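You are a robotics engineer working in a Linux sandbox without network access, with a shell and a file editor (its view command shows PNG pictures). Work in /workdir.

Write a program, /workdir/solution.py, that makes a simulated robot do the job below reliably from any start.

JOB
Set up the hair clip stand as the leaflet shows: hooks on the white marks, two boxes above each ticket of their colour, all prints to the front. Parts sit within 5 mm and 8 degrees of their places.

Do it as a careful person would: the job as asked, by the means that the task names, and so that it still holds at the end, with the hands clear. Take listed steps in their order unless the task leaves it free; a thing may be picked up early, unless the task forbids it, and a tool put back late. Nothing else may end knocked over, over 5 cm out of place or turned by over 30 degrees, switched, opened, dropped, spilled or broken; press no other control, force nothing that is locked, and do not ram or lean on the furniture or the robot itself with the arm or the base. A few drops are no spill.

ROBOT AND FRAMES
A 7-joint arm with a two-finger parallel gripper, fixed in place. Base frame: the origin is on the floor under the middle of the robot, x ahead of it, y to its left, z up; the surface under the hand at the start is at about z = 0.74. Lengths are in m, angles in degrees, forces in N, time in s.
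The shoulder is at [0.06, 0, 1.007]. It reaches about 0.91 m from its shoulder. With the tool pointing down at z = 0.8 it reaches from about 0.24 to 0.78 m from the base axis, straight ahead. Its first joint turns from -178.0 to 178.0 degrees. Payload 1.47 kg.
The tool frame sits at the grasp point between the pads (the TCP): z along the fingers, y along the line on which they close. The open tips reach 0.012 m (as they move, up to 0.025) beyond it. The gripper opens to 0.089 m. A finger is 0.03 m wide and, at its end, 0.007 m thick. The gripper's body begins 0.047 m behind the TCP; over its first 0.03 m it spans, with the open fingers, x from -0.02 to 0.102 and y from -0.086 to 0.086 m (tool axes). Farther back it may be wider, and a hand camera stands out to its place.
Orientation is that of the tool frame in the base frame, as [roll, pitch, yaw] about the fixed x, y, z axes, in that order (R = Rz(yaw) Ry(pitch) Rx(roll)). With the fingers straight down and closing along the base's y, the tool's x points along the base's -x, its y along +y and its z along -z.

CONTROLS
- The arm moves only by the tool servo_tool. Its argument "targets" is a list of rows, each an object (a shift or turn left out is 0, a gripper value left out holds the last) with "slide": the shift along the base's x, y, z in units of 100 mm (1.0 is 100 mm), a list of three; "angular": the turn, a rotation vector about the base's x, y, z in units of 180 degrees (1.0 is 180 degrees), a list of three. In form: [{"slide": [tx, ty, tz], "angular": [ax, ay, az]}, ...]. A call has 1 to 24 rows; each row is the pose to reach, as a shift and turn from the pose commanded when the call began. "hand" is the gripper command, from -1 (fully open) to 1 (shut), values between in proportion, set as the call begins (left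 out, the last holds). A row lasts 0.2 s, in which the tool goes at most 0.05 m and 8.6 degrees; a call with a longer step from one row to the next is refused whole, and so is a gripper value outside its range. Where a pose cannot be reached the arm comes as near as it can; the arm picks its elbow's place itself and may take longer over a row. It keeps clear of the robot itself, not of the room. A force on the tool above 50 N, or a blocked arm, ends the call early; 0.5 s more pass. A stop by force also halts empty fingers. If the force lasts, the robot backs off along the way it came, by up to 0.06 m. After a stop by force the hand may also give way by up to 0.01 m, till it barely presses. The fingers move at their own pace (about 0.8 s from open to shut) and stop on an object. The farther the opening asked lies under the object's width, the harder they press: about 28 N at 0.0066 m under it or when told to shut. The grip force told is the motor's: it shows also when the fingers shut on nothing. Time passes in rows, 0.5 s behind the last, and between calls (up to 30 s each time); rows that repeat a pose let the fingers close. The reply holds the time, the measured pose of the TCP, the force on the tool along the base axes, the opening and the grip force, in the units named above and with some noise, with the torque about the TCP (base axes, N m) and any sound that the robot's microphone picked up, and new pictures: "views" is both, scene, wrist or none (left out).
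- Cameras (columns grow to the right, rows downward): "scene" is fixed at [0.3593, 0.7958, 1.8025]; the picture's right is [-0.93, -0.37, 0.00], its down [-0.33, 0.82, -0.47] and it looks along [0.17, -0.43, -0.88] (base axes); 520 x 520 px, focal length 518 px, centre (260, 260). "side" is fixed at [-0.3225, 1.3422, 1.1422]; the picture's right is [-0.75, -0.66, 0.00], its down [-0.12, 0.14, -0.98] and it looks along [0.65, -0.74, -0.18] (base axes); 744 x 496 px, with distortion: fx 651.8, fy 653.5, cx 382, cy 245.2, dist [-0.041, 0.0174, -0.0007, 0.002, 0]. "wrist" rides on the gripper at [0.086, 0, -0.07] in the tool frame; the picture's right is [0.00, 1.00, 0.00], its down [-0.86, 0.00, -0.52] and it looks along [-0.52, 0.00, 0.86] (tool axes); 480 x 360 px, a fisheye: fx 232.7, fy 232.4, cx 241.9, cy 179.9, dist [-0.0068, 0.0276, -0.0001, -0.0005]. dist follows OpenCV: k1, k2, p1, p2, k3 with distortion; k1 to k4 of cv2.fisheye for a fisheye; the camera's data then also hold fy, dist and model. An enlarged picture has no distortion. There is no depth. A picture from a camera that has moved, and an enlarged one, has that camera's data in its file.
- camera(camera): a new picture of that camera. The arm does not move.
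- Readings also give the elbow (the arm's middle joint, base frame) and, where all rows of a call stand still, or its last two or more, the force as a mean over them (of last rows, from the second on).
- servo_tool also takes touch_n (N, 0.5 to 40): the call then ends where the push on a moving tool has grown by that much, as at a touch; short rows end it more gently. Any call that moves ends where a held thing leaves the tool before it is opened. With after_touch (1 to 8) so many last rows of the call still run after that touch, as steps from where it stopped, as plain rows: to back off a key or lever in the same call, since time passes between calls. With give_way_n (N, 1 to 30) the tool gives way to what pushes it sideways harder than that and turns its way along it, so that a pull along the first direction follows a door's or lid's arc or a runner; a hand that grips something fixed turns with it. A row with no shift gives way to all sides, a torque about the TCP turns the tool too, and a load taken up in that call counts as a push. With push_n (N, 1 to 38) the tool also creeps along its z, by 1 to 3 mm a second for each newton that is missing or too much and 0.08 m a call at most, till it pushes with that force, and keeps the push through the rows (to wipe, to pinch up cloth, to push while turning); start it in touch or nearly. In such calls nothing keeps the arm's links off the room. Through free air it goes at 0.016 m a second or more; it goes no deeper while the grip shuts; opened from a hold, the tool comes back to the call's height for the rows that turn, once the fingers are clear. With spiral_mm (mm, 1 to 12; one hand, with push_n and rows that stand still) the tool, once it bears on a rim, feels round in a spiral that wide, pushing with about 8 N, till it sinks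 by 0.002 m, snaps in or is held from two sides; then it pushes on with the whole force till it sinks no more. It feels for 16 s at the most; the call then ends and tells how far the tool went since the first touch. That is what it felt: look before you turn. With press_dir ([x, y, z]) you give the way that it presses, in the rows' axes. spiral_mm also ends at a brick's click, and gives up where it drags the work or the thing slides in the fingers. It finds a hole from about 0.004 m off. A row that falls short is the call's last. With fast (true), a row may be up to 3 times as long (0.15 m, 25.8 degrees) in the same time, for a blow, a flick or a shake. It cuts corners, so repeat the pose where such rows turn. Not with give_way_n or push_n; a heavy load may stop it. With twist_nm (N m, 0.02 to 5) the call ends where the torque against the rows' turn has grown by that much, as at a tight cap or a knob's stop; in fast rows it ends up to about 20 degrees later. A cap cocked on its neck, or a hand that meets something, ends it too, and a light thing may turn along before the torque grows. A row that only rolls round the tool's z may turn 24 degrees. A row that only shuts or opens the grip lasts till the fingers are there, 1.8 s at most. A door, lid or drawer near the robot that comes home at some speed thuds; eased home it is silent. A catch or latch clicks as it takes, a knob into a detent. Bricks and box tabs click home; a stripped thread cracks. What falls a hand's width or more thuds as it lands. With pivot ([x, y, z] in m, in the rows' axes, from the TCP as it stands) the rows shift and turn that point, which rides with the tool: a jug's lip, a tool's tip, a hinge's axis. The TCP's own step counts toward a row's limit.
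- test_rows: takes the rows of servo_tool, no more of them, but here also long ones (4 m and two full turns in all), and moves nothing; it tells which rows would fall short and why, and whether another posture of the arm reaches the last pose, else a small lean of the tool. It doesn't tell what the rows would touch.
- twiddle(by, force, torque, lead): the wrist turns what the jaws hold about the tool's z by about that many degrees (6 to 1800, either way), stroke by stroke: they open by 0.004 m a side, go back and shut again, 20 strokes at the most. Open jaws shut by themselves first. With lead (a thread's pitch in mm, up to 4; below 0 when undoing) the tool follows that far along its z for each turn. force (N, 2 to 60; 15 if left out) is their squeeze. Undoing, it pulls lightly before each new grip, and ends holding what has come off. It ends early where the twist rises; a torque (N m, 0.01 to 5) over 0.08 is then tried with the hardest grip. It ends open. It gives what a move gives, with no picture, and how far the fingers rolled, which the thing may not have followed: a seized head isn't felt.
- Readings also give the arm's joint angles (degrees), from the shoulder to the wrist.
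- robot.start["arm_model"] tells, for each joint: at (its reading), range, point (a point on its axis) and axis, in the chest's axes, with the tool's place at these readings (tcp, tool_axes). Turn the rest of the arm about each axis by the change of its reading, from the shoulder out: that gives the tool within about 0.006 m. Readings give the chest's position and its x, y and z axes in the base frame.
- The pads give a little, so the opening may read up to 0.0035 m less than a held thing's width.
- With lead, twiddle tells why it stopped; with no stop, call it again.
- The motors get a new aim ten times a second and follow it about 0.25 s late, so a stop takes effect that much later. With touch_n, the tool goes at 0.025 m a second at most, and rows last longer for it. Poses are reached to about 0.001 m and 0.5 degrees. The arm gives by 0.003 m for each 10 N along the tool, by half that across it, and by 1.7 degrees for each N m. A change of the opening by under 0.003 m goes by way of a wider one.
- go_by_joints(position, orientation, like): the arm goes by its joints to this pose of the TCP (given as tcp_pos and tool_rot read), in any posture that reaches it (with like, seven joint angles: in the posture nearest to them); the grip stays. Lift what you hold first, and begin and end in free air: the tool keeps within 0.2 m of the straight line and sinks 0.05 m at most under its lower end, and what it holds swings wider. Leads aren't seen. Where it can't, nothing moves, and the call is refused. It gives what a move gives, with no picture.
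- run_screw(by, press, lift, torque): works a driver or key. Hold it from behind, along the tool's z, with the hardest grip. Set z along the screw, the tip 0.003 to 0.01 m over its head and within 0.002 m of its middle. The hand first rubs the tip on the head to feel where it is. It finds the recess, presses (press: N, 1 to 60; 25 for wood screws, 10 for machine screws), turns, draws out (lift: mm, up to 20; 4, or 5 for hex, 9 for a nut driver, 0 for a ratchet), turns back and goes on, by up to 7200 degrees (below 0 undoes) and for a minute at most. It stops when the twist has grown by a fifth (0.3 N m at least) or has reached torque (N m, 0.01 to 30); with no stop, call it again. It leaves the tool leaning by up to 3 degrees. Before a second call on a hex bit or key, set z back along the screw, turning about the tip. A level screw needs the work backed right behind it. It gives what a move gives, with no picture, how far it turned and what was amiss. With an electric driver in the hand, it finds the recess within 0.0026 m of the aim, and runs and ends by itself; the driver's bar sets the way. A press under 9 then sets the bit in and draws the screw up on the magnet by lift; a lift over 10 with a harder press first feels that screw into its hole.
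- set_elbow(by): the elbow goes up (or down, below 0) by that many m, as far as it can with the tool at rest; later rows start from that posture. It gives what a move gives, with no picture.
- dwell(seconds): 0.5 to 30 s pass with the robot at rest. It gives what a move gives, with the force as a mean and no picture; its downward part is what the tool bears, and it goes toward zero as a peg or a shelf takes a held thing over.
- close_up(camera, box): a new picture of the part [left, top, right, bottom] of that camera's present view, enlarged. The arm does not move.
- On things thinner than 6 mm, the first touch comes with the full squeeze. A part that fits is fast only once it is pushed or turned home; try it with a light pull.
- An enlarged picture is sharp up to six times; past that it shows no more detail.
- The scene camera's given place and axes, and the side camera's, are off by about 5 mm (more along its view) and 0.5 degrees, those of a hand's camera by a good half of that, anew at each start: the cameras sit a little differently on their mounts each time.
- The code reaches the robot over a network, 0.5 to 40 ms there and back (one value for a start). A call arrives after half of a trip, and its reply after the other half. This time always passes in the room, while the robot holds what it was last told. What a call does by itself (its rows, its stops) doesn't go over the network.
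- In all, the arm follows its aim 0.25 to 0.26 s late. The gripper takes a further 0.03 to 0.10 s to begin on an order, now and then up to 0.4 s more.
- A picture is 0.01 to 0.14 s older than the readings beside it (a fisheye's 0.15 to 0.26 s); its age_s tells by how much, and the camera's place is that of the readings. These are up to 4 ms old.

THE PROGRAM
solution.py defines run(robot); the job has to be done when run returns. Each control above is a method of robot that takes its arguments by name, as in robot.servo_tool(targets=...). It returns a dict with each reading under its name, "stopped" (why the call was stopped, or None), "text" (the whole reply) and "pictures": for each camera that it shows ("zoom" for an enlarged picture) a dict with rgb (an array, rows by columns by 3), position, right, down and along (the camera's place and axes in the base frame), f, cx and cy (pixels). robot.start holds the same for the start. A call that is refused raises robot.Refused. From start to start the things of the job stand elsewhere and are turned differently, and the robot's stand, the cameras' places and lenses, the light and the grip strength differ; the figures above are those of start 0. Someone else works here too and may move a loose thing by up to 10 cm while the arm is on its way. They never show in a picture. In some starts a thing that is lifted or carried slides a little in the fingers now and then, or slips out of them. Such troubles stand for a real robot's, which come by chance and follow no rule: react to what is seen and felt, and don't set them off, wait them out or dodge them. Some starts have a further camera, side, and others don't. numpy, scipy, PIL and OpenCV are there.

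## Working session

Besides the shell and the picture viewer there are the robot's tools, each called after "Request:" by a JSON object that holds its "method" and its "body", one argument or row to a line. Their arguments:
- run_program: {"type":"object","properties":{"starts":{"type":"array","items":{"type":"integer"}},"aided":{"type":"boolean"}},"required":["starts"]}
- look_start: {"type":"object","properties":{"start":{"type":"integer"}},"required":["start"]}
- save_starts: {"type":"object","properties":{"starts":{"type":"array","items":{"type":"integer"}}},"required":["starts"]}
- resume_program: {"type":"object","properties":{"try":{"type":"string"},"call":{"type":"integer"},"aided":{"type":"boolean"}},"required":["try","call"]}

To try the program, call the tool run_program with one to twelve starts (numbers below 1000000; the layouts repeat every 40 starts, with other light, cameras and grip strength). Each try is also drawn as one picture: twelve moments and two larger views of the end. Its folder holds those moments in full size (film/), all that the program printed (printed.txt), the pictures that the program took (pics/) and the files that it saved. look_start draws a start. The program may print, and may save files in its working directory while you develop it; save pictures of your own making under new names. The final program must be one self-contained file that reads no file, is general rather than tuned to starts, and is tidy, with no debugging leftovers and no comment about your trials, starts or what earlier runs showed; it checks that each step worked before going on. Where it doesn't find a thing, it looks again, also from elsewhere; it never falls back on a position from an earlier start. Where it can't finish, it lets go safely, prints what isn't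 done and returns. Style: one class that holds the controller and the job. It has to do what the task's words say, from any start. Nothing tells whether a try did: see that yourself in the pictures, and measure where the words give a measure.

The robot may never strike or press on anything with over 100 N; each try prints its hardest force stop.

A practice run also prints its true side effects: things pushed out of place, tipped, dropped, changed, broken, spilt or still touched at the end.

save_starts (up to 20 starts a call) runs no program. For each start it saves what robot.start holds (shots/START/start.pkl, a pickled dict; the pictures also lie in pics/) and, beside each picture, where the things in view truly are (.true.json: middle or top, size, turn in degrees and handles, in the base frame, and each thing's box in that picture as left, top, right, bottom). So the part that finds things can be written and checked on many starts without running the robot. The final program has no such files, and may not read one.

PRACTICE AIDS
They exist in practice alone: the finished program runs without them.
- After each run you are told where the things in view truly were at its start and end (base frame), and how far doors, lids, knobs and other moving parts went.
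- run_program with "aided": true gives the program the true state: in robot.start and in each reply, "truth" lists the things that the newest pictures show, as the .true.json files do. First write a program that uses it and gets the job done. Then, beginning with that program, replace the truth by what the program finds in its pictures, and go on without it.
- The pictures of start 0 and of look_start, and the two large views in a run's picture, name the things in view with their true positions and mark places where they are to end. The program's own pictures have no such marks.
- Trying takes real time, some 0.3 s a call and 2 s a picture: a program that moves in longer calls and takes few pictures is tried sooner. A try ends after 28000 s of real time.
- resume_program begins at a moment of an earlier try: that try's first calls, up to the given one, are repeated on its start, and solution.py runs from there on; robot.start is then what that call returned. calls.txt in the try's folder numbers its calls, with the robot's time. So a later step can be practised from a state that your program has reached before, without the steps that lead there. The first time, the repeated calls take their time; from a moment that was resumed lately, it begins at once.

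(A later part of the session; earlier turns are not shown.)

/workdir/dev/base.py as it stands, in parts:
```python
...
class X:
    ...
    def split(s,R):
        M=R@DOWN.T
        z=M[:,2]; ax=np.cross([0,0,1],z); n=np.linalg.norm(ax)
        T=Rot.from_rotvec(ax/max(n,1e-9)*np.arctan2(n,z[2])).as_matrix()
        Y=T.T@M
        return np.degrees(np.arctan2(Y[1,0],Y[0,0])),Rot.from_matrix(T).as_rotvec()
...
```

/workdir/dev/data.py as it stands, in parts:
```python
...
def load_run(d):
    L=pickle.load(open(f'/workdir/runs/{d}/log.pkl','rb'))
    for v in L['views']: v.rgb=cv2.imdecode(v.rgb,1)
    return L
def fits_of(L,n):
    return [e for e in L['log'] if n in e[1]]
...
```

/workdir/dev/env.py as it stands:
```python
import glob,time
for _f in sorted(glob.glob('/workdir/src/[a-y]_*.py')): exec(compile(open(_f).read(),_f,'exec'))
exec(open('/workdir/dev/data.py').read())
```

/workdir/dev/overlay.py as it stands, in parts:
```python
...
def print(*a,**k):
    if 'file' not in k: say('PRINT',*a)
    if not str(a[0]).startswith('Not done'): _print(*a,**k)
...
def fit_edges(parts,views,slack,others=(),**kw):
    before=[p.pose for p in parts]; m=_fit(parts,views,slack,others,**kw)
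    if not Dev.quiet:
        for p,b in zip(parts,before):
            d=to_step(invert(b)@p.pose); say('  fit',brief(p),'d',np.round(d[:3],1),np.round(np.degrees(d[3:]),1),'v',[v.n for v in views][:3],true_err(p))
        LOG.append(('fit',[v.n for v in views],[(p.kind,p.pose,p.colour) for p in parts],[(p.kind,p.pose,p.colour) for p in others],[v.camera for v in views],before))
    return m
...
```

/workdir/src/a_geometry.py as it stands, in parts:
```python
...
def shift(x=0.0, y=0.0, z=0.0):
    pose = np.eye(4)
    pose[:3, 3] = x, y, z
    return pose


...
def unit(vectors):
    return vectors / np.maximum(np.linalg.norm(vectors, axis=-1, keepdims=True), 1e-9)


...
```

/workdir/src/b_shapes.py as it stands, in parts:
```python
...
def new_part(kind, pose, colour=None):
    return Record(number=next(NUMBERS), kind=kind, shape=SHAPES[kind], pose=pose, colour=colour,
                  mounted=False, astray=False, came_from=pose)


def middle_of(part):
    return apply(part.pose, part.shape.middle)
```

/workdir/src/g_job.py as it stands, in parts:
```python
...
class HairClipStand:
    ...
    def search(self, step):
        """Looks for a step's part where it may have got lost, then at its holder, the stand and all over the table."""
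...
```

```bash
cd /workdir && cat > /tmp/a.py <<'E'
exec(open('/workdir/dev/env.py').read())
import re,os
for d in sorted(glob.glob('runs/0[12]*_start*')):
    if not os.path.exists(d+'/log.pkl') or int(d[5:8])<19: continue
    L=load_run(d[5:]); T=open(d+'/trace.txt').read().split('\n'); out=[]; held=False; done=set(); good=[]
    for i,l in enumerate(T):
        if ' grip ' in l and 'F [' in l: held=True
        if 'inspect v' in l or '== hover' in l: held=False
        if held and ' fit ' in l and 'fit stand' not in l:
            ns=tuple(eval(re.search(r'v (\[[\d, ]+\])',l).group(1)))
            if ns in done: continue
            done.add(ns)
            e=fits_of(L,ns[0])[0]; p=new_part(*e[2][0]); others=[new_part(*o) for o in e[3]]
            vs=[L['views'][n] for n in ns]
            for v,c in zip(vs,e[4]): v.camera=c
            tool=vs[0].tool; across=tool[:3,1]; level=unit(np.cross(across,[0,0,1])+1e-3*tool[:3,0]); axes=np.transpose([level,across,np.cross(level,across)])
            m=re.search(r'ERR \[(.*?)\]',l); err=np.array(m.group(1).split(),float) if m else np.zeros(3)
            true=middle_of(p)-p.pose[:3,:3]@err
            s0=float(re.search(r's=([\d.]+)',l).group(1)); good.append(f'{p.kind[:2]}{s0*100:.0f}')
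            if s0>0.74: continue
            res=[]
            for drop in (0,5,10,15,20):
                p.pose=shift(z=-drop)@e[5][0]
                fit_edges([p],vs,[3,0.1,3,0.1,4,0.1],others,axes=axes)
                res.append(f"{p.support:.2f} {np.round(p.pose[:3,:3].T@(middle_of(p)-true),0)}")
            print(d[5:],p.kind,ns,s0,err,'|',' '.join(res))
    print('   ',' '.join(good))
E
python3 /tmp/a.py
```

```text
019_start0 box (60, 61) 0.72 [ 0.  -0.6  2. ] | 0.88 [-0. -4. -0.] 0.49 [ 0. -2. -5.] 0.44 [ 0. -1. -7.] 0.43 [  0.  -3. -18.] 0.42 [  0.  -4. -19.]
019_start0 box (110, 111) 0.73 [-0.3 -1.2  0.9] | 0.79 [-0. -4. -2.] 0.56 [-0. -2. -6.] 0.58 [-0. -1. -7.] 0.54 [ -0.   0. -14.] 0.57 [ -0.   0. -17.]
    ba87 ba95 ho83 ho89 ho81 ho84 ho87 ho81 bo72 bo78 bo83 bo81 bo78 bo83 bo78 bo80 bo76 bo75 bo73 bo85 si93 si93
019_start1 hook (30, 31) 0.74 [0.8 0.1 1.5] | 0.81 [-0.  0. -1.] 0.81 [-0.  0. -1.] 0.75 [-0.  0. -1.] 0.46 [-0.  0. -7.] 0.21 [  2.   0. -18.]
019_start1 hook (42, 43) 0.67 [0.3 0.1 0.5] | 0.68 [-1.  0. -1.] 0.69 [-1.  0. -2.] 0.67 [-2. -0. -3.] 0.60 [ -6.  -0. -11.] 0.33 [  1.   0. -24.]
019_start1 hook (52, 53) 0.68 [0.5 0.2 1. ] | 0.79 [1. 0. 1.] 0.79 [0. 0. 0.] 0.73 [-1.  0. -2.] 0.32 [ -5.   0. -14.] 0.32 [  2.   0. -23.]
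019_start1 box (60, 61) 0.7 [ 0.6 -0.1 -1.1] | 0.69 [ 1. -1. -2.] 0.41 [ 0. -0. -8.] 0.47 [ 0.  1. -8.] 0.40 [  0.  -2. -21.] 0.43 [  0.  -1. -21.]
019_start1 box (62, 63) 0.7 [ 0.5 -0.4 -0.7] | 0.71 [ 1. -2. -2.] 0.48 [ 0. -0. -7.] 0.44 [ 0.  1. -8.] 0.43 [  0.  -3. -21.] 0.39 [  0.  -2. -20.]
019_start1 box (80, 81) 0.7 [ 0.5 -0.3 -0.1] | 0.71 [ 1. -1. -1.] 0.43 [ 0.  1. -6.] 0.43 [ 0.  1. -7.] 0.54 [  0.   1. -15.] 0.46 [  0.   0. -18.]
019_start1 box (102, 103) 0.7 [0.1 0.  0.5] | 0.66 [ 0. -1. -1.] 0.44 [ 0. -1. -7.] 0.44 [ 0.  0. -7.] 0.48 [ -0.  -0. -18.] 0.44 [ -0.  -1. -19.]
019_start1 box (110, 111) 0.73 [ 0.5 -0.5 -0.5] | 0.76 [ 1. -1. -1.] 0.48 [ 0. -3. -9.] 0.44 [ 0.  1. -8.] 0.38 [  0.  -2. -20.] 0.36 [  0.  -1. -19.]
019_start1 box (112, 113) 0.68 [ 0.3 -0.  -0.7] | 0.63 [ 0. -1. -2.] 0.63 [ 0. -2. -2.] 0.43 [ 0.  0. -9.] 0.40 [  0.  -2. -20.] 0.37 [  0.  -0. -19.]
    ba96 ba97 ho74 ho75 ho83 ho67 ho75 ho68 bo70 bo70 bo87 bo90 bo70 bo75 bo84 bo85 bo75 bo70 bo73 bo68
019_start13 hook (30, 31) 0.7 [-0.   0.8 -0.2] | 0.73 [-1.  1.  1.] 0.66 [-1.  1.  1.] 0.42 [-2.  1. -4.] 0.22 [ -1.   1. -14.] 0.14 [ -1.   1. -18.]
019_start13 hook (32, 33) 0.7 [ 0.2  0.8 -0.7] | 0.70 [-0.  1. -0.] 0.71 [-0.  1. -0.] 0.64 [  6.   1. -10.] 0.32 [  7.   1. -20.] 0.29 [  1.   1. -26.]
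019_start13 hook (40, 41) 0.58 [ 1.   0.6 -1.3] | 0.59 [-0.  1.  0.] 0.60 [ 0.  1. -0.] 0.55 [ 2.  1. -4.] 0.42 [  5.   1. -17.] 0.30 [  1.   1. -24.]
019_start13 hook (42, 43) 0.7 [ 1.1  0.5 -1.2] | 0.70 [0. 1. 0.] 0.71 [ 0.  1. -0.] 0.69 [ 4.  1. -6.] 0.47 [  7.   0. -16.] 0.20 [ -2.   1. -22.]
019_start13 hook (50, 51) 0.58 [ 0.4  0.2 -1.3] | 0.63 [-2.  0.  1.] 0.63 [-1.  0.  0.] 0.48 [-0.  0. -8.] 0.34 [  3.   0. -17.] 0.31 [ -4.   0. -17.]
019_start13 hook (52, 53) 0.59 [ 0.9  0.7 -0.6] | 0.69 [-1.  1.  1.] 0.65 [-0.  1.  0.] 0.37 [  3.   1. -10.] 0.37 [  6.   1. -21.] 0.41 [  4.   1. -23.]
019_start13 box (92, 93) 0.73 [-0.7 -0.3  0.1] | 0.70 [-1. -2. -1.] 0.70 [-1. -1. -0.] 0.43 [ -1.  -4. -12.] 0.30 [ -1.  -1. -18.] 0.39 [ -1.  -3. -25.]
019_start13 box (100, 101) 0.66 [-0.8  0.8  0.4] | 0.77 [-1. -0.  3.] 0.68 [-1.  1.  0.] 0.44 [-1. -0. -8.] 0.40 [ -1.   4. -20.] 0.38 [ -1.   2. -22.]
019_start13 box (102, 103) 0.7 [ 0.   1.  -0.1] | 0.74 [-0.  2. -1.] 0.60 [-0.  5. -5.] 0.52 [  0.   4. -14.] 0.57 [  0.   3. -18.] 0.51 [  0.   1. -21.]
019_start13 box (112, 113) 0.72 [-0.5 -0.7 -0.2] | 0.71 [-0. -2. -1.] 0.72 [-0. -2. -2.] 0.44 [ -0.  -2. -10.] 0.34 [ -1.  -2. -18.] 0.42 [ -1.  -2. -21.]
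019_start13 sign (123, 124) 0.47 [-1.  -0.  -0.7] | 0.64 [-1. -0.  1.] 0.67 [-0.  0. -4.] 0.44 [ 0.  0. -9.] 0.29 [ -2.  -0. -17.] 0.32 [ -2.  -0. -22.]
019_start13 sign (125, 126) 0.62 [-1.2  0.4  7. ] | 0.67 [-1.  0.  8.] 0.61 [-1.  0.  2.] 0.77 [-1.  1. -2.] 0.73 [-0.  1. -6.] 0.66 [  0.   1. -11.]
    ba91 ba97 ho70 ho70 ho58 ho70 ho58 ho59 bo88 bo75 bo89 bo83 bo90 bo87 bo75 bo73 bo66 bo70 bo76 bo72 si47 si62
019_start2 hook (30, 31) 0.69 [-0.8  0.8  0.5] | 0.73 [0. 1. 2.] 0.73 [-0.  1.  1.] 0.68 [-4.  1. -5.] 0.12 [  1.   1. -12.] 0.08 [  1.   1. -22.]
019_start2 hook (50, 51) 0.54 [-0.5 -0.3  0.7] | 0.54 [ 0. -0.  2.] 0.55 [-0. -0.  1.] 0.54 [-7. -0. -9.] 0.36 [ -5.  -0. -16.] 0.42 [ -5.  -0. -25.]
019_start2 hook (61, 62) 0.74 [-0.5  0.4  1. ] | 0.81 [-0.  0.  2.] 0.76 [-1.  0.  1.] 0.45 [-2.  0. -9.] 0.40 [ -4.   0. -18.] 0.39 [ -4.   0. -22.]
019_start2 box (122, 123) 0.7 [-0.5  0.3  2. ] | 0.71 [-0.  1.  2.] 0.43 [-0.  2. -6.] 0.40 [ -0.   5. -13.] 0.46 [ -0.   6. -20.] 0.55 [ -0.   6. -25.]
    ba85 ba92 ho69 ho83 ho75 ho88 ho54 ho74 ho82 bo77 bo75 bo82 bo78 bo79 bo75 bo76 bo76 bo81 bo70 bo77 bo86 bo85 si80 si80
019_start4 hook (40, 41) 0.6 [0.6 0.4 1.7] | 0.67 [-1.  0. -0.] 0.70 [-1.  0. -0.] 0.55 [-4.  0. -9.] 0.28 [ -2.   0. -15.] 0.21 [  2.   0. -18.]
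019_start4 box (60, 61) 0.68 [-0.2 -1.7 -0.3] | 0.87 [-0. -5. -2.] 0.53 [-0. -2. -6.] 0.48 [-0. -1. -9.] 0.50 [ -0.  -2. -19.] 0.43 [ -0.  -3. -20.]
019_start4 box (70, 71) 0.71 [ 0.5 -1.4 -0.8] | 0.76 [ 1. -4. -3.] 0.75 [ 1. -4. -3.] 0.47 [ 1. -1. -8.] 0.45 [  1.  -2. -20.] 0.44 [  1.  -3. -21.]
019_start4 box (80, 81) 0.73 [-0.  -1.3  0.1] | 0.85 [-0. -5. -3.] 0.85 [-0. -5. -3.] 0.45 [ 0. -2. -8.] 0.46 [  0.  -2. -18.] 0.48 [  0.  -3. -20.]
019_start4 box (100, 101) 0.64 [ 0.5 -0.2  1. ] | 0.61 [ 0. -2. -1.] 0.43 [ 0. -2. -7.] 0.41 [ 0. -1. -8.] 0.39 [  0.  -1. -18.] 0.41 [  0.  -2. -19.]
019_start4 box (110, 111) 0.67 [-0.1 -1.7  0.1] | 0.75 [-0. -4. -2.] 0.50 [-0. -3. -7.] 0.43 [-0. -2. -9.] 0.45 [ -0.  -3. -19.] 0.46 [ -0.  -3. -20.]
019_start4 box (119, 120) 0.72 [-0.2  0.  -0.4] | 0.83 [-0.  3. -3.] 0.82 [-0.  3. -3.] 0.44 [ -0.   2. -11.] 0.35 [ -0.   5. -23.] 0.39 [ -0.   3. -23.]
019_start4 box (126, 127) 0.7 [-0.6  0.1 -0. ] | 0.77 [-1.  3. -3.] 0.48 [ -1.   4. -11.] 0.47 [ -1.   3. -14.] 0.52 [ -0.   1. -19.] 0.47 [ -1.   1. -20.]
    ba82 ba90 ho81 ho82 ho60 ho82 ho76 ho82 bo68 bo75 bo71 bo76 bo73 bo82 bo84 bo77 bo64 bo79 bo67 bo82 bo72 bo75 bo70 si83 si81
019_start5 box (70, 71) 0.73 [ 0.8 -0.2  0.5] | 0.81 [ 1. -2. -2.] 0.81 [ 1. -2. -2.] 0.59 [ 1.  0. -7.] 0.58 [ 1.  0. -8.] 0.57 [  1.   2. -13.]
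019_start5 box (72, 73) 0.72 [ 0.8 -0.8  0.7] | 0.81 [ 1. -3. -2.] 0.52 [ 1. -0. -7.] 0.50 [ 1. -0. -7.] 0.56 [  1.   2. -12.] 0.55 [  1.   2. -13.]
019_start5 box (80, 81) 0.73 [ 0.1 -0.9  0.6] | 0.77 [ 0. -2. -0.] 0.49 [-0. -2. -6.] 0.48 [-0. -0. -7.] 0.47 [ -0.  -2. -18.] 0.45 [ -0.  -2. -19.]
019_start5 box (82, 83) 0.74 [ 0.9 -1.3  0.2] | 0.78 [ 1. -4. -2.] 0.79 [ 1. -4. -2.] 0.47 [ 1. -1. -8.] 0.49 [  1.  -3. -19.] 0.45 [  1.  -4. -20.]
019_start5 box (90, 91) 0.7 [ 0.1 -1.1 -0.1] | 0.86 [ 0. -2. -1.] 0.87 [ 0. -2. -1.] 0.38 [-0. -1. -9.] 0.54 [ -0.   1. -14.] 0.42 [ -0.  -2. -21.]
    ba90 ba90 ho87 ho77 ho85 ho93 ho83 ho90 bo81 bo80 bo73 bo72 bo73 bo74 bo70 bo82 bo77 bo81 bo81 bo75 si81 si84
020_start1 hook (33, 34) 0.73 [0.8 0.4 1. ] | 0.76 [1. 0. 1.] 0.74 [-0.  0. -1.] 0.61 [-3.  0. -7.] 0.24 [  1.   0. -15.] 0.24 [  1.   0. -20.]
020_start1 hook (45, 46) 0.7 [1.4 0.3 1.6] | 0.75 [ 0.  0. -1.] 0.75 [-0.  0. -1.] 0.60 [-2.  0. -3.] 0.58 [-4.  0. -8.] 0.27 [  3.   0. -22.]
020_start1 box (63, 64) 0.73 [ 0.5 -0.6 -0.1] | 0.75 [0. 0. 1.] 0.39 [  0.  -5. -11.] 0.40 [ 0.  2. -5.] 0.37 [  0.   0. -17.] 0.39 [  0.  -1. -19.]
020_start1 box (65, 66) 0.73 [0.1 0.1 0.5] | 0.73 [ 0. -0.  0.] 0.41 [-0.  2. -3.] 0.35 [-0.  0. -8.] 0.35 [ -0.  -3. -16.] 0.38 [ -0.   0. -18.]
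020_start1 box (73, 74) 0.61 [ 0.8 -0.5  0.6] | 0.63 [ 1. -2. -1.] 0.44 [ 1. -0. -7.] 0.45 [ 1. -0. -7.] 0.50 [  1.  -1. -19.] 0.46 [  1.  -2. -20.]
020_start1 box (75, 76) 0.63 [ 0.8 -0.5 -0.6] | 0.68 [ 1. -2. -2.] 0.66 [ 1. -2. -2.] 0.45 [ 1.  0. -8.] 0.48 [  1.  -1. -18.] 0.48 [  1.  -1. -20.]
020_start1 box (83, 84) 0.55 [ 0.7 -1.8 -0.8] | 0.68 [1. 1. 1.] 0.39 [  0.  -5. -13.] 0.41 [  0.  -5. -13.] 0.35 [  0.  -1. -19.] 0.39 [  0.  -5. -24.]
020_start1 box (94, 95) 0.66 [ 0.6 -0.7  0.2] | 0.68 [ 1. -1. -0.] 0.70 [ 1. -2. -1.] 0.36 [ 1.  0. -6.] 0.34 [  1.  -7. -19.] 0.45 [  0.   0. -17.]
020_start1 box (96, 97) 0.61 [ 0.2  0.  -0.4] | 0.60 [ 0. -0. -1.] 0.61 [ 0. -1. -1.] 0.41 [ 0.  1. -8.] 0.42 [  0.  -3. -21.] 0.41 [  0.  -1. -20.]
020_start1 box (124, 125) 0.62 [ 0.4 -0.3 -0.3] | 0.63 [ 0. -0. -1.] 0.52 [ 0.  1. -6.] 0.51 [ 0.  1. -8.] 0.57 [  0.   3. -12.] 0.45 [  0.  -1. -20.]
020_start1 box (126, 127) 0.6 [ 0.8 -0.6 -0.2] | 0.61 [ 1. -1. -1.] 0.61 [ 1. -1. -1.] 0.47 [ 1.  0. -7.] 0.48 [  1.  -2. -19.] 0.48 [  1.  -1. -20.]
020_start1 sign (134, 135) 0.63 [ 0.1  0.5 -1. ] | 0.80 [ 0.  1. -2.] 0.87 [ 0.  1. -6.] 0.91 [  1.   1. -11.] 0.91 [  1.   1. -14.] 0.78 [  2.   1. -19.]
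    ba97 ba97 ho73 ho75 ho81 ho70 ho76 ho78 bo73 bo73 bo61 bo63 bo55 bo66 bo61 bo80 bo81 bo79 bo77 bo62 bo60 si63 si90
020_start12 hook (43, 44) 0.69 [0.2 0.3 1.5] | 0.71 [0. 0. 1.] 0.73 [1. 0. 1.] 0.48 [ 1.  0. -7.] 0.34 [  3.   0. -15.] 0.29 [  3.   0. -22.]
020_start12 box (63, 64) 0.57 [ 0.  -1.1 -0.8] | 0.62 [ 0. -2. -2.] 0.62 [ 0. -2. -2.] 0.46 [-0.  1. -7.] 0.31 [ -0.  -3. -15.] 0.50 [ -0.   2. -14.]
020_start12 box (89, 90) 0.72 [ 0.4 -1.5 -1.3] | 0.72 [ 0. -2. -1.] 0.50 [ 0. -2. -8.] 0.43 [  0.  -2. -10.] 0.39 [  0.  -1. -18.] 0.40 [  0.  -3. -21.]
    ba97 ba100 ho82 ho80 ho69 ho85 ho84 ho87 bo57 bo77 bo76 bo77 bo72 bo80 bo79 bo80 bo77 bo86 bo77 bo75 si75 si91
020_start25 box (91, 92) 0.68 [-0.4 -0.   1.1] | 0.88 [-1.  3. -1.] 0.82 [-0.  3. -3.] 0.44 [ -0.   3. -12.] 0.47 [ -0.   0. -17.] 0.55 [ -0.   0. -18.]
020_start25 box (109, 110) 0.68 [-0.3 -0.9  0.5] | 0.80 [-0. -3. -1.] 0.49 [-0. -2. -6.] 0.41 [-0. -1. -9.] 0.38 [ -0.  -2. -17.] 0.35 [ -0.  -2. -19.]
020_start25 box (111, 112) 0.71 [ 0.3 -1.1  0.4] | 0.81 [ 0. -3. -1.] 0.81 [ 0. -3. -1.] 0.38 [ 0. -1. -9.] 0.39 [  0.  -2. -18.] 0.41 [  0.  -3. -19.]
020_start25 box (144, 145) 0.28 [-0.1  0.7  6.9] | 0.35 [-0. -3.  3.] 0.84 [-0. -3. -1.] 0.84 [-0. -3. -1.] 0.44 [-0. -1. -8.] 0.33 [ -0.  -3. -14.]
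    ba87 ba83 ho92 ho87 ho76 ho79 ho80 ho89 bo75 bo68 bo82 bo79 bo68 bo71 bo79 bo78 bo89 bo81 bo28 bo86 si100 si100
020_start5 box (73, 74) 0.35 [-0.4  0.4 12. ] | 0.51 [-0. -2.  5.] 0.80 [-0. -1. -1.] 0.82 [-0. -1. -1.] 0.44 [-0.  0. -8.] 0.49 [ -0.  -0. -10.]
020_start5 box (105, 106) 0.47 [ 0.4 -1.1 11.5] | 0.53 [ 0. -1. 11.] 0.65 [0. 1. 8.] 0.82 [ 1. -2. -2.] 0.50 [ 0.  0. -8.] 0.52 [ 0.  0. -9.]
020_start5 box (107, 108) 0.6 [-0.5  0.4  7.8] | 0.60 [-1.  0.  8.] 0.61 [-1.  0.  8.] 0.44 [-0.  1. -1.] 0.54 [-0.  0. -9.] 0.51 [ -0.   2. -14.]
020_start5 box (138, 139) 0.73 [0.  0.3 0.7] | 0.78 [ 0. -0.  4.] 0.62 [-0.  2. -1.] 0.39 [-0.  1. -8.] 0.46 [ -0.   0. -21.] 0.48 [ -0.   4. -28.]
    ba94 ba93 ho76 ho79 ho85 ho81 ho88 ho85 bo82 bo80 bo35 bo81 bo86 bo82 bo47 bo60 bo80 bo73 bo84 bo84 bo87 bo86 bo80 si78 si88
```

```bash
cd /workdir && sed -i 's/fit_edges(\[p\],vs,\[3,0.1,3,0.1,4,0.1\],others,axes=axes)/fit_edges([p],vs,np.array(HELD[p.kind]),others,axes=axes)/; s/res.append(f.*/res.append((p.support-0.005*drop,np.round(p.pose[:3,:3].T@(middle_of(p)-true),1),drop))/' /tmp/a.py && python3 - <<'E'
s=open('/tmp/a.py').read()
s=s.replace("print(d[5:],p.kind,ns,s0,err,'|',' '.join(res))","b=max(res,key=lambda r:r[0]); far=max([r[0] for r in res if np.linalg.norm(r[1])>4],default=0)\n            if np.linalg.norm(b[1])>2 or far>b[0]-0.15 or b[2]: print(d[5:],p.kind,ns,s0,err,'| best',round(b[0],2),b[1],b[2],'far',round(far,2))")
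s=s.replace("    print('   ',' '.join(good))","")
open('/tmp/a.py','w').write(s)
E
python3 /tmp/a.py
```

```text
019_start0 box (60, 61) 0.72 [ 0.  -0.6  2. ] | best 0.73 [-0.  -0.6  2. ] 0 far 0.25
019_start13 sign (123, 124) 0.47 [-1.  -0.  -0.7] | best 0.41 [-1.  -0.  -0.7] 0 far 0.3
019_start13 sign (125, 126) 0.62 [-1.2  0.4  7. ] | best 0.72 [-1.2  0.6 -3. ] 10 far 0.62
019_start2 box (122, 123) 0.7 [-0.5  0.3  2. ] | best 0.71 [-0.5  0.3  2. ] 0 far 0.35
020_start1 hook (45, 46) 0.7 [1.4 0.3 1.6] | best 0.73 [1.4 0.3 1.6] 0 far 0.19
020_start1 box (83, 84) 0.55 [ 0.7 -1.8 -0.8] | best 0.54 [ 0.7 -1.8 -0.8] 0 far 0.29
020_start1 sign (134, 135) 0.63 [ 0.1  0.5 -1. ] | best 0.86 [  0.1   0.6 -11. ] 10 far 0.86
020_start12 box (89, 90) 0.72 [ 0.4 -1.5 -1.3] | best 0.71 [ 0.4 -1.5 -1.3] 0 far 0.33
020_start25 box (144, 145) 0.28 [-0.1  0.7  6.9] | best 0.63 [-0.2 -0.7  0.7] 5 far 0.29
020_start5 box (73, 74) 0.35 [-0.4  0.4 12. ] | best 0.75 [-0.3  0.5  1.2] 5 far 0.35
020_start5 box (105, 106) 0.47 [ 0.4 -1.1 11.5] | best 0.72 [ 0.5 -0.5  1.5] 5 far 0.47
020_start5 box (107, 108) 0.6 [-0.5  0.4  7.8] | best 0.61 [-0.5  0.4  7.7] 0 far 0.61
```

```bash
cd /workdir && sed -n 82,92p runs/020_start25/calls.txt | cut -c1-400; grep -l "refused" runs/*/trace.txt
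```

```text
82 157.5 s servo_tool
83 158.7 s servo_tool
84 159.8 s servo_tool
85 161.1 s servo_tool
86 162.4 s servo_tool
87 164.3 s go_by_joints
88 168.1 s servo_tool
89 169.3 s go_by_joints
90 170.0 s servo_tool
91 170.0 s close_up
92 173.1 s go_by_joints
runs/019_start1/trace.txt
runs/020_start25/trace.txt
```

```bash
cd /workdir && cat dev/ed.py && cat dev/t_plan.py && cat /tmp/b.py; cat src/e_fallen.py
```

```text
import re
def sub(f,a,b,n=1):
    s=open(f).read(); assert s.count(a)>=1,(f,a[:60]); assert n!=1 or s.count(a)==1,('many',f,a[:60]); open(f,'w').write(s.replace(a,b))
def swap(f,name,new):
    """replace a method/function by name"""
    s=open(f).read(); m=re.search(r'^( *)def '+name+r'\(.*?(?=^\1def |^\1# ---|^# ---|^[A-Z_]+ = |\Z)',s,re.S|re.M); assert m,name
    tail=re.search(r'\n*\Z',m.group(0)).group(0)
    open(f,'w').write(s[:m.start()]+(new.strip('\n')+tail if new.strip() else '')+s[m.end():])
exec(open('/workdir/dev/env.py').read())
class Off(HairClipStand):
    def __init__(s,d,upto=0):
        L=pickle.load(open(f'/workdir/runs/{d}/log.pkl','rb')); s.arm=L['arm']; s.table=L['table']; s.held=None; s.opening=60; s.n=0
        es=[e for e in L['log'] if e[0]=='find' and e[1][0]<18]; e=es[-1]
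        s.parts=[new_part(*p[:3]) for p in e[3]]+[new_part(*p) for p in e[2]]
        s.stand,=s.of_kind('stand'); s.steps=list_steps(dict(zip(MARKS,BOX_COLOURS)))
        t=np.arange(-1200,1201,10.); g=np.dstack(np.meshgrid(t,t,[TABLE_Z],indexing='ij'))
        m=on_table(g,s.table,10); m[m]=distance_to(g[m]+[0,0,3],bodies_of(s.parts)).min(-1)>15
        s.bare=g[m]; s.free_radius=10*cv2.distanceTransform(m.astype(np.uint8),cv2.DIST_L2,5)[m]
        for st in s.steps[:upto]:
            p=s.loose(st.kind,st.colour)[0]; p.pose=s.stand.pose@seat_of(st,s.stand); p.mounted=True; st.part=p
        s.joints=s.arm.at.copy(); s.joints=s.raised(s.joints,1200)
    def go(s,q):
        w,m=s.clearest(s.ways_to(q)); s.joints=q; s.worst=min(s.worst,m)
        if m<0.3: raise RuntimeError('no clear way')
    def pick(s,part,route,spare=False):
        s.n=0
        p=s.plan(part,route,s.pick_options(part,spare))
        if not p: raise RuntimeError('no grip')
        s.opening=p.opening; s.go(p.joints); s.costs.append(round(p.cost,1))
        pose=shift(z=lift_for(part))@part.pose@p.reach; s.joints=inverse(s.arm,pose[None],s.joints[None])[0][0]
        s.held,s.hold,s.held_width,s.opening=part,p.hold,p.width,p.width
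    def travel(s,pose,q): s.go(q)
    def set_down(s,route):
        s.carry(route); s.held.pose=shift(z=-6)@route[-1]; pose=route[-1]@s.hold@shift(z=-BACK_OFF); s.joints=inverse(s.arm,pose[None],s.joints[None])[0][0]; s.held=None; s.n+=1
    def sim(s,step):
        s.costs=[]; s.worst=9; t=time.time(); route=route_for(step,s.stand)
        try:
            part=s.choose(step,route)
            for _ in range(3):
                if s.plan(part,route): break
                s.regrip(part,route)
            s.pick(part,route); s.carry(route,130); s.carry(route); r='ok'
        except RuntimeError as e: r='FAIL '+str(e)
        return f'{r} {[float(c) for c in s.costs]} m{s.worst:.2f} {time.time()-t:.0f}s'
RUNS=['019_start0','019_start1','019_start2','019_start4','019_start5','019_start13','018_start18','018_start25','017_start12','017_start24']
LIE={'bar flat':(0,shift(z=4)@turn('x',90)),'hook up':(2,shift(z=29)@turn('x',12)),'hook side':(2,shift(z=14)@turn('x',8)@turn('y',90)),'hook down':(2,shift(z=1)@turn('x',7)@turn('y',180)),
 'box front up':(6,shift(z=8)@turn('x',-90)),'box back up':(6,shift(z=8)@turn('x',90)),'box edge':(6,shift(z=28)@turn('y',90)),'sign face up':(10,shift(z=2)@turn('x',-90)),'sign face down':(10,shift(z=2)@turn('x',90))}
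def drop(J,k,rest,rng,on_base):
    st=J.steps[k]; p=J.loose(st.kind,st.colour)[0]; p.astray=True; rest=shift(*-apply(rest,p.shape.middle)[:2])@rest
    for _ in range(3000):
        if on_base: pose=J.stand.pose@shift(rng.uniform(-110,110),rng.uniform(-50,55),10)@turn('z',rng.uniform(0,360) if st.kind in('hook','box') else rng.normal()*8)@rest
        else: pose=shift(*J.stand.pose[:2,3]+rng.uniform(-280,280,2),TABLE_Z)@turn('z',rng.uniform(0,360))@rest
        if clearance([shift(z=2)@pose],p.shape.body,bodies_of(J.others(p)))[0]>1.5 and on_table(apply(pose,p.shape.points),J.table,10).all() and np.linalg.norm((pose[:3,3]-J.arm.shoulder)[:2])<720: break
    p.pose=pose; return st
exec(open('/workdir/dev/t_plan.py').read())
for name in sys.argv[1:]:
    k,rest=LIE[name]; rng=np.random.default_rng(1); print('==',name)
    for i,d in enumerate(RUNS[:8]):
        J=Off(d,k); st=drop(J,k,rest,rng,i%2); print('  ',d[4:],'base' if i%2 else 'table',J.sim(st),flush=True)
# ---------------------------------------------------------------- finding what has fallen

def grey_map(view, size, darker=False):
    """How much each pixel looks like a grey thing, smaller than the size, that stands out from its ground."""
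    sharp, ground = (np.log(image + np.float32(8)) for image in (view.rgb, cv2.medianBlur(view.rgb, size)))
    contrast = (ground - sharp).mean(2) / 0.25 if darker else np.linalg.norm(sharp - ground, axis=2) / 0.15
    return np.clip(contrast - 0.6, 0, 1) * (view.colours['white'] + view.colours['black'])


def part_map(view, kind, colour):
    """How much each pixel looks like a part of this kind."""
    if kind == 'hook':
        return cv2.dilate(grey_map(view, 35), np.ones((3, 3)))
    found = np.maximum(grey_map(view, 81, True), view.colours['black']) if kind == 'bar' else view.colours[colour or kind]
    return cv2.morphologyEx(found, cv2.MORPH_CLOSE, np.ones((9, 9)))


def over_table(view, corners):
    """1 where a view looks toward the table, 0 where it looks past it."""
    rim = np.concatenate([np.linspace(a, b, 30) for a, b in zip(corners, np.roll(corners, -1, axis=0))])
    pixels = project(view, np.c_[rim, np.full(len(rim), TABLE_Z)])
    return cv2.fillPoly(np.zeros(view.rgb.shape[:2], np.float32), [pixels.astype(np.int32)], 1)


def hull(views, kind, colour, grid, table, obstacles):
    """For a grid of points, how well each fits being in, and being out of, a part of this kind."""
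    rows, total, count, least = grid.reshape(len(grid), -1, 3), 0, 0, 1
    for view in views:
        pixels = project(view, rows)
        visible = sample(open_pixels(view) * over_table(view, table), pixels)
        shown = visible * sample(part_map(view, kind, colour), pixels)
        total, count, least = total + shown, count + visible, np.minimum(least, shown + 1 - visible)
    least *= count > 1.5
    within = (total / np.maximum(count, 0.8 * len(views))) ** 2 + 0.5 * least
    likely = within > 0.15
    gaps = distance_to(rows[likely], obstacles).min(-1)
    within[likely] = np.where(gaps > 0, within[likely] * np.clip(2 - gaps / 50, 0, 1), -0.5)
    return [np.pad(volume.reshape(grid.shape[:3]), 1) for volume in (within, -least)]


def shell(shape, random, count=70):
    """Points just in, and points a little out of, a shape's edges."""
    chosen = random.choice(np.nonzero(~shape.on_face)[0], count)
    points, ways = shape.points[chosen], unit(random.normal(size=(count, 60, 3)))
    room = distance_to(points[:, None] + 6 * ways, solids(np.eye(4), shape.body)).min(-1)
    outward = ways[np.arange(count), room.argmax(1)]
    return points - 2.5 * outward * (shape.radii[chosen] == 0)[:, None], points + 6 * outward


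def turned_about(pivots, turns, shifts):
    poses = np.tile(np.eye(4), (len(pivots), 1, 1))
    poses[:, :3, :3], poses[:, :3, 3] = turns.as_matrix(), pivots + shifts - turns.apply(pivots)
    return poses


def crowding(places, scores):
    """For each place, how many better ones lie in the same small cell."""
    cells = (places // 30) @ [1, 1e3, 1e6]
    order = np.lexsort((-scores, cells))
    ranks = np.empty(len(order))
    ranks[order] = np.arange(len(order)) - np.searchsorted(cells[order], cells[order])
    return ranks


def tumbled(views, kind, colour, centre, table, obstacles, count=24):
    """Likely poses of a part that may lie any way up: many random poses climb toward its hull."""
    shape, random = SHAPES[kind], np.random.default_rng(0)
    step, radius = {'hook': (3, 190), 'box': (4, 230)}.get(kind, (4, 280))
    low, high = np.r_[centre[:2] - radius, TABLE_Z - 2 * step], np.r_[centre[:2] + radius, TABLE_Z + 200]
    grid = np.stack(np.meshgrid(*(np.arange(a, b, step) for a, b in zip(low, high)), indexing='ij'), -1)
    cores = obstacles[0], np.maximum(obstacles[1] - 1, 0.5)
    within, without = hull(views, kind, colour, grid, table, cores)
    inner, outer = shell(shape, random)

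    def scores(poses):
        total = 0
        for volume, points in ((within, inner), (without, outer)):
            cells = (poses[:, :3, :3] @ points.T + poses[:, :3, 3:] - low[:, None]) / step + 1.5
            total += volume.take(np.ravel_multi_index(cells.astype(int).transpose(1, 0, 2), volume.shape, 'clip'))
        return total.mean(1)

    weights = np.maximum(within[1:-1, 1:-1, 1:-1].ravel().astype(float), 1e-3) ** 5
    seeds = grid.reshape(-1, 3)[random.choice(len(weights), 20000, p=weights / weights.sum())]
    pivots = random.choice(inner, len(seeds))
    poses = turned_about(pivots, Rotation.from_quat(random.normal(size=(len(seeds), 4))), seeds - pivots)
    best, levers = scores(poses), np.sqrt(inner.var(0).sum() - inner.var(0))
    for size in np.geomspace(10, 1.2, 150):
        ranks = crowding(poses[:, :3, :3] @ shape.middle + poses[:, :3, 3], best)
        keep = np.argsort(0.002 * ranks - best)[:max(1500, int(0.92 * len(best)))]
        poses, best = poses[keep], best[keep]
        shifts, turns = size * random.normal(size=(2, len(poses), 3)) * (random.random((2, len(poses), 3)) < 0.5)
        trials = poses @ turned_about(random.choice(inner, len(poses)), Rotation.from_rotvec(turns / levers), shifts)
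        merits = scores(trials)
        poses[merits > best], best = trials[merits > best], np.maximum(merits, best)
    parts, places = [], poses[:, :3, :3] @ inner.T + poses[:, :3, 3:]
    best[np.abs(clearance(poses, shape.body, obstacles, 12)) > 9] = 0
    merits = best.copy()
    while len(parts) < count and merits.max() > 0.15:
        i = merits.argmax()
        parts.append(new_part(kind, poses[i], colour))
        parts[-1].score = best[i]
        distances = np.linalg.norm(places - places[i], axis=1).mean(1)
        merits *= np.select([distances < 7, distances < 40], [0, 0.95], 1)
    return parts
```

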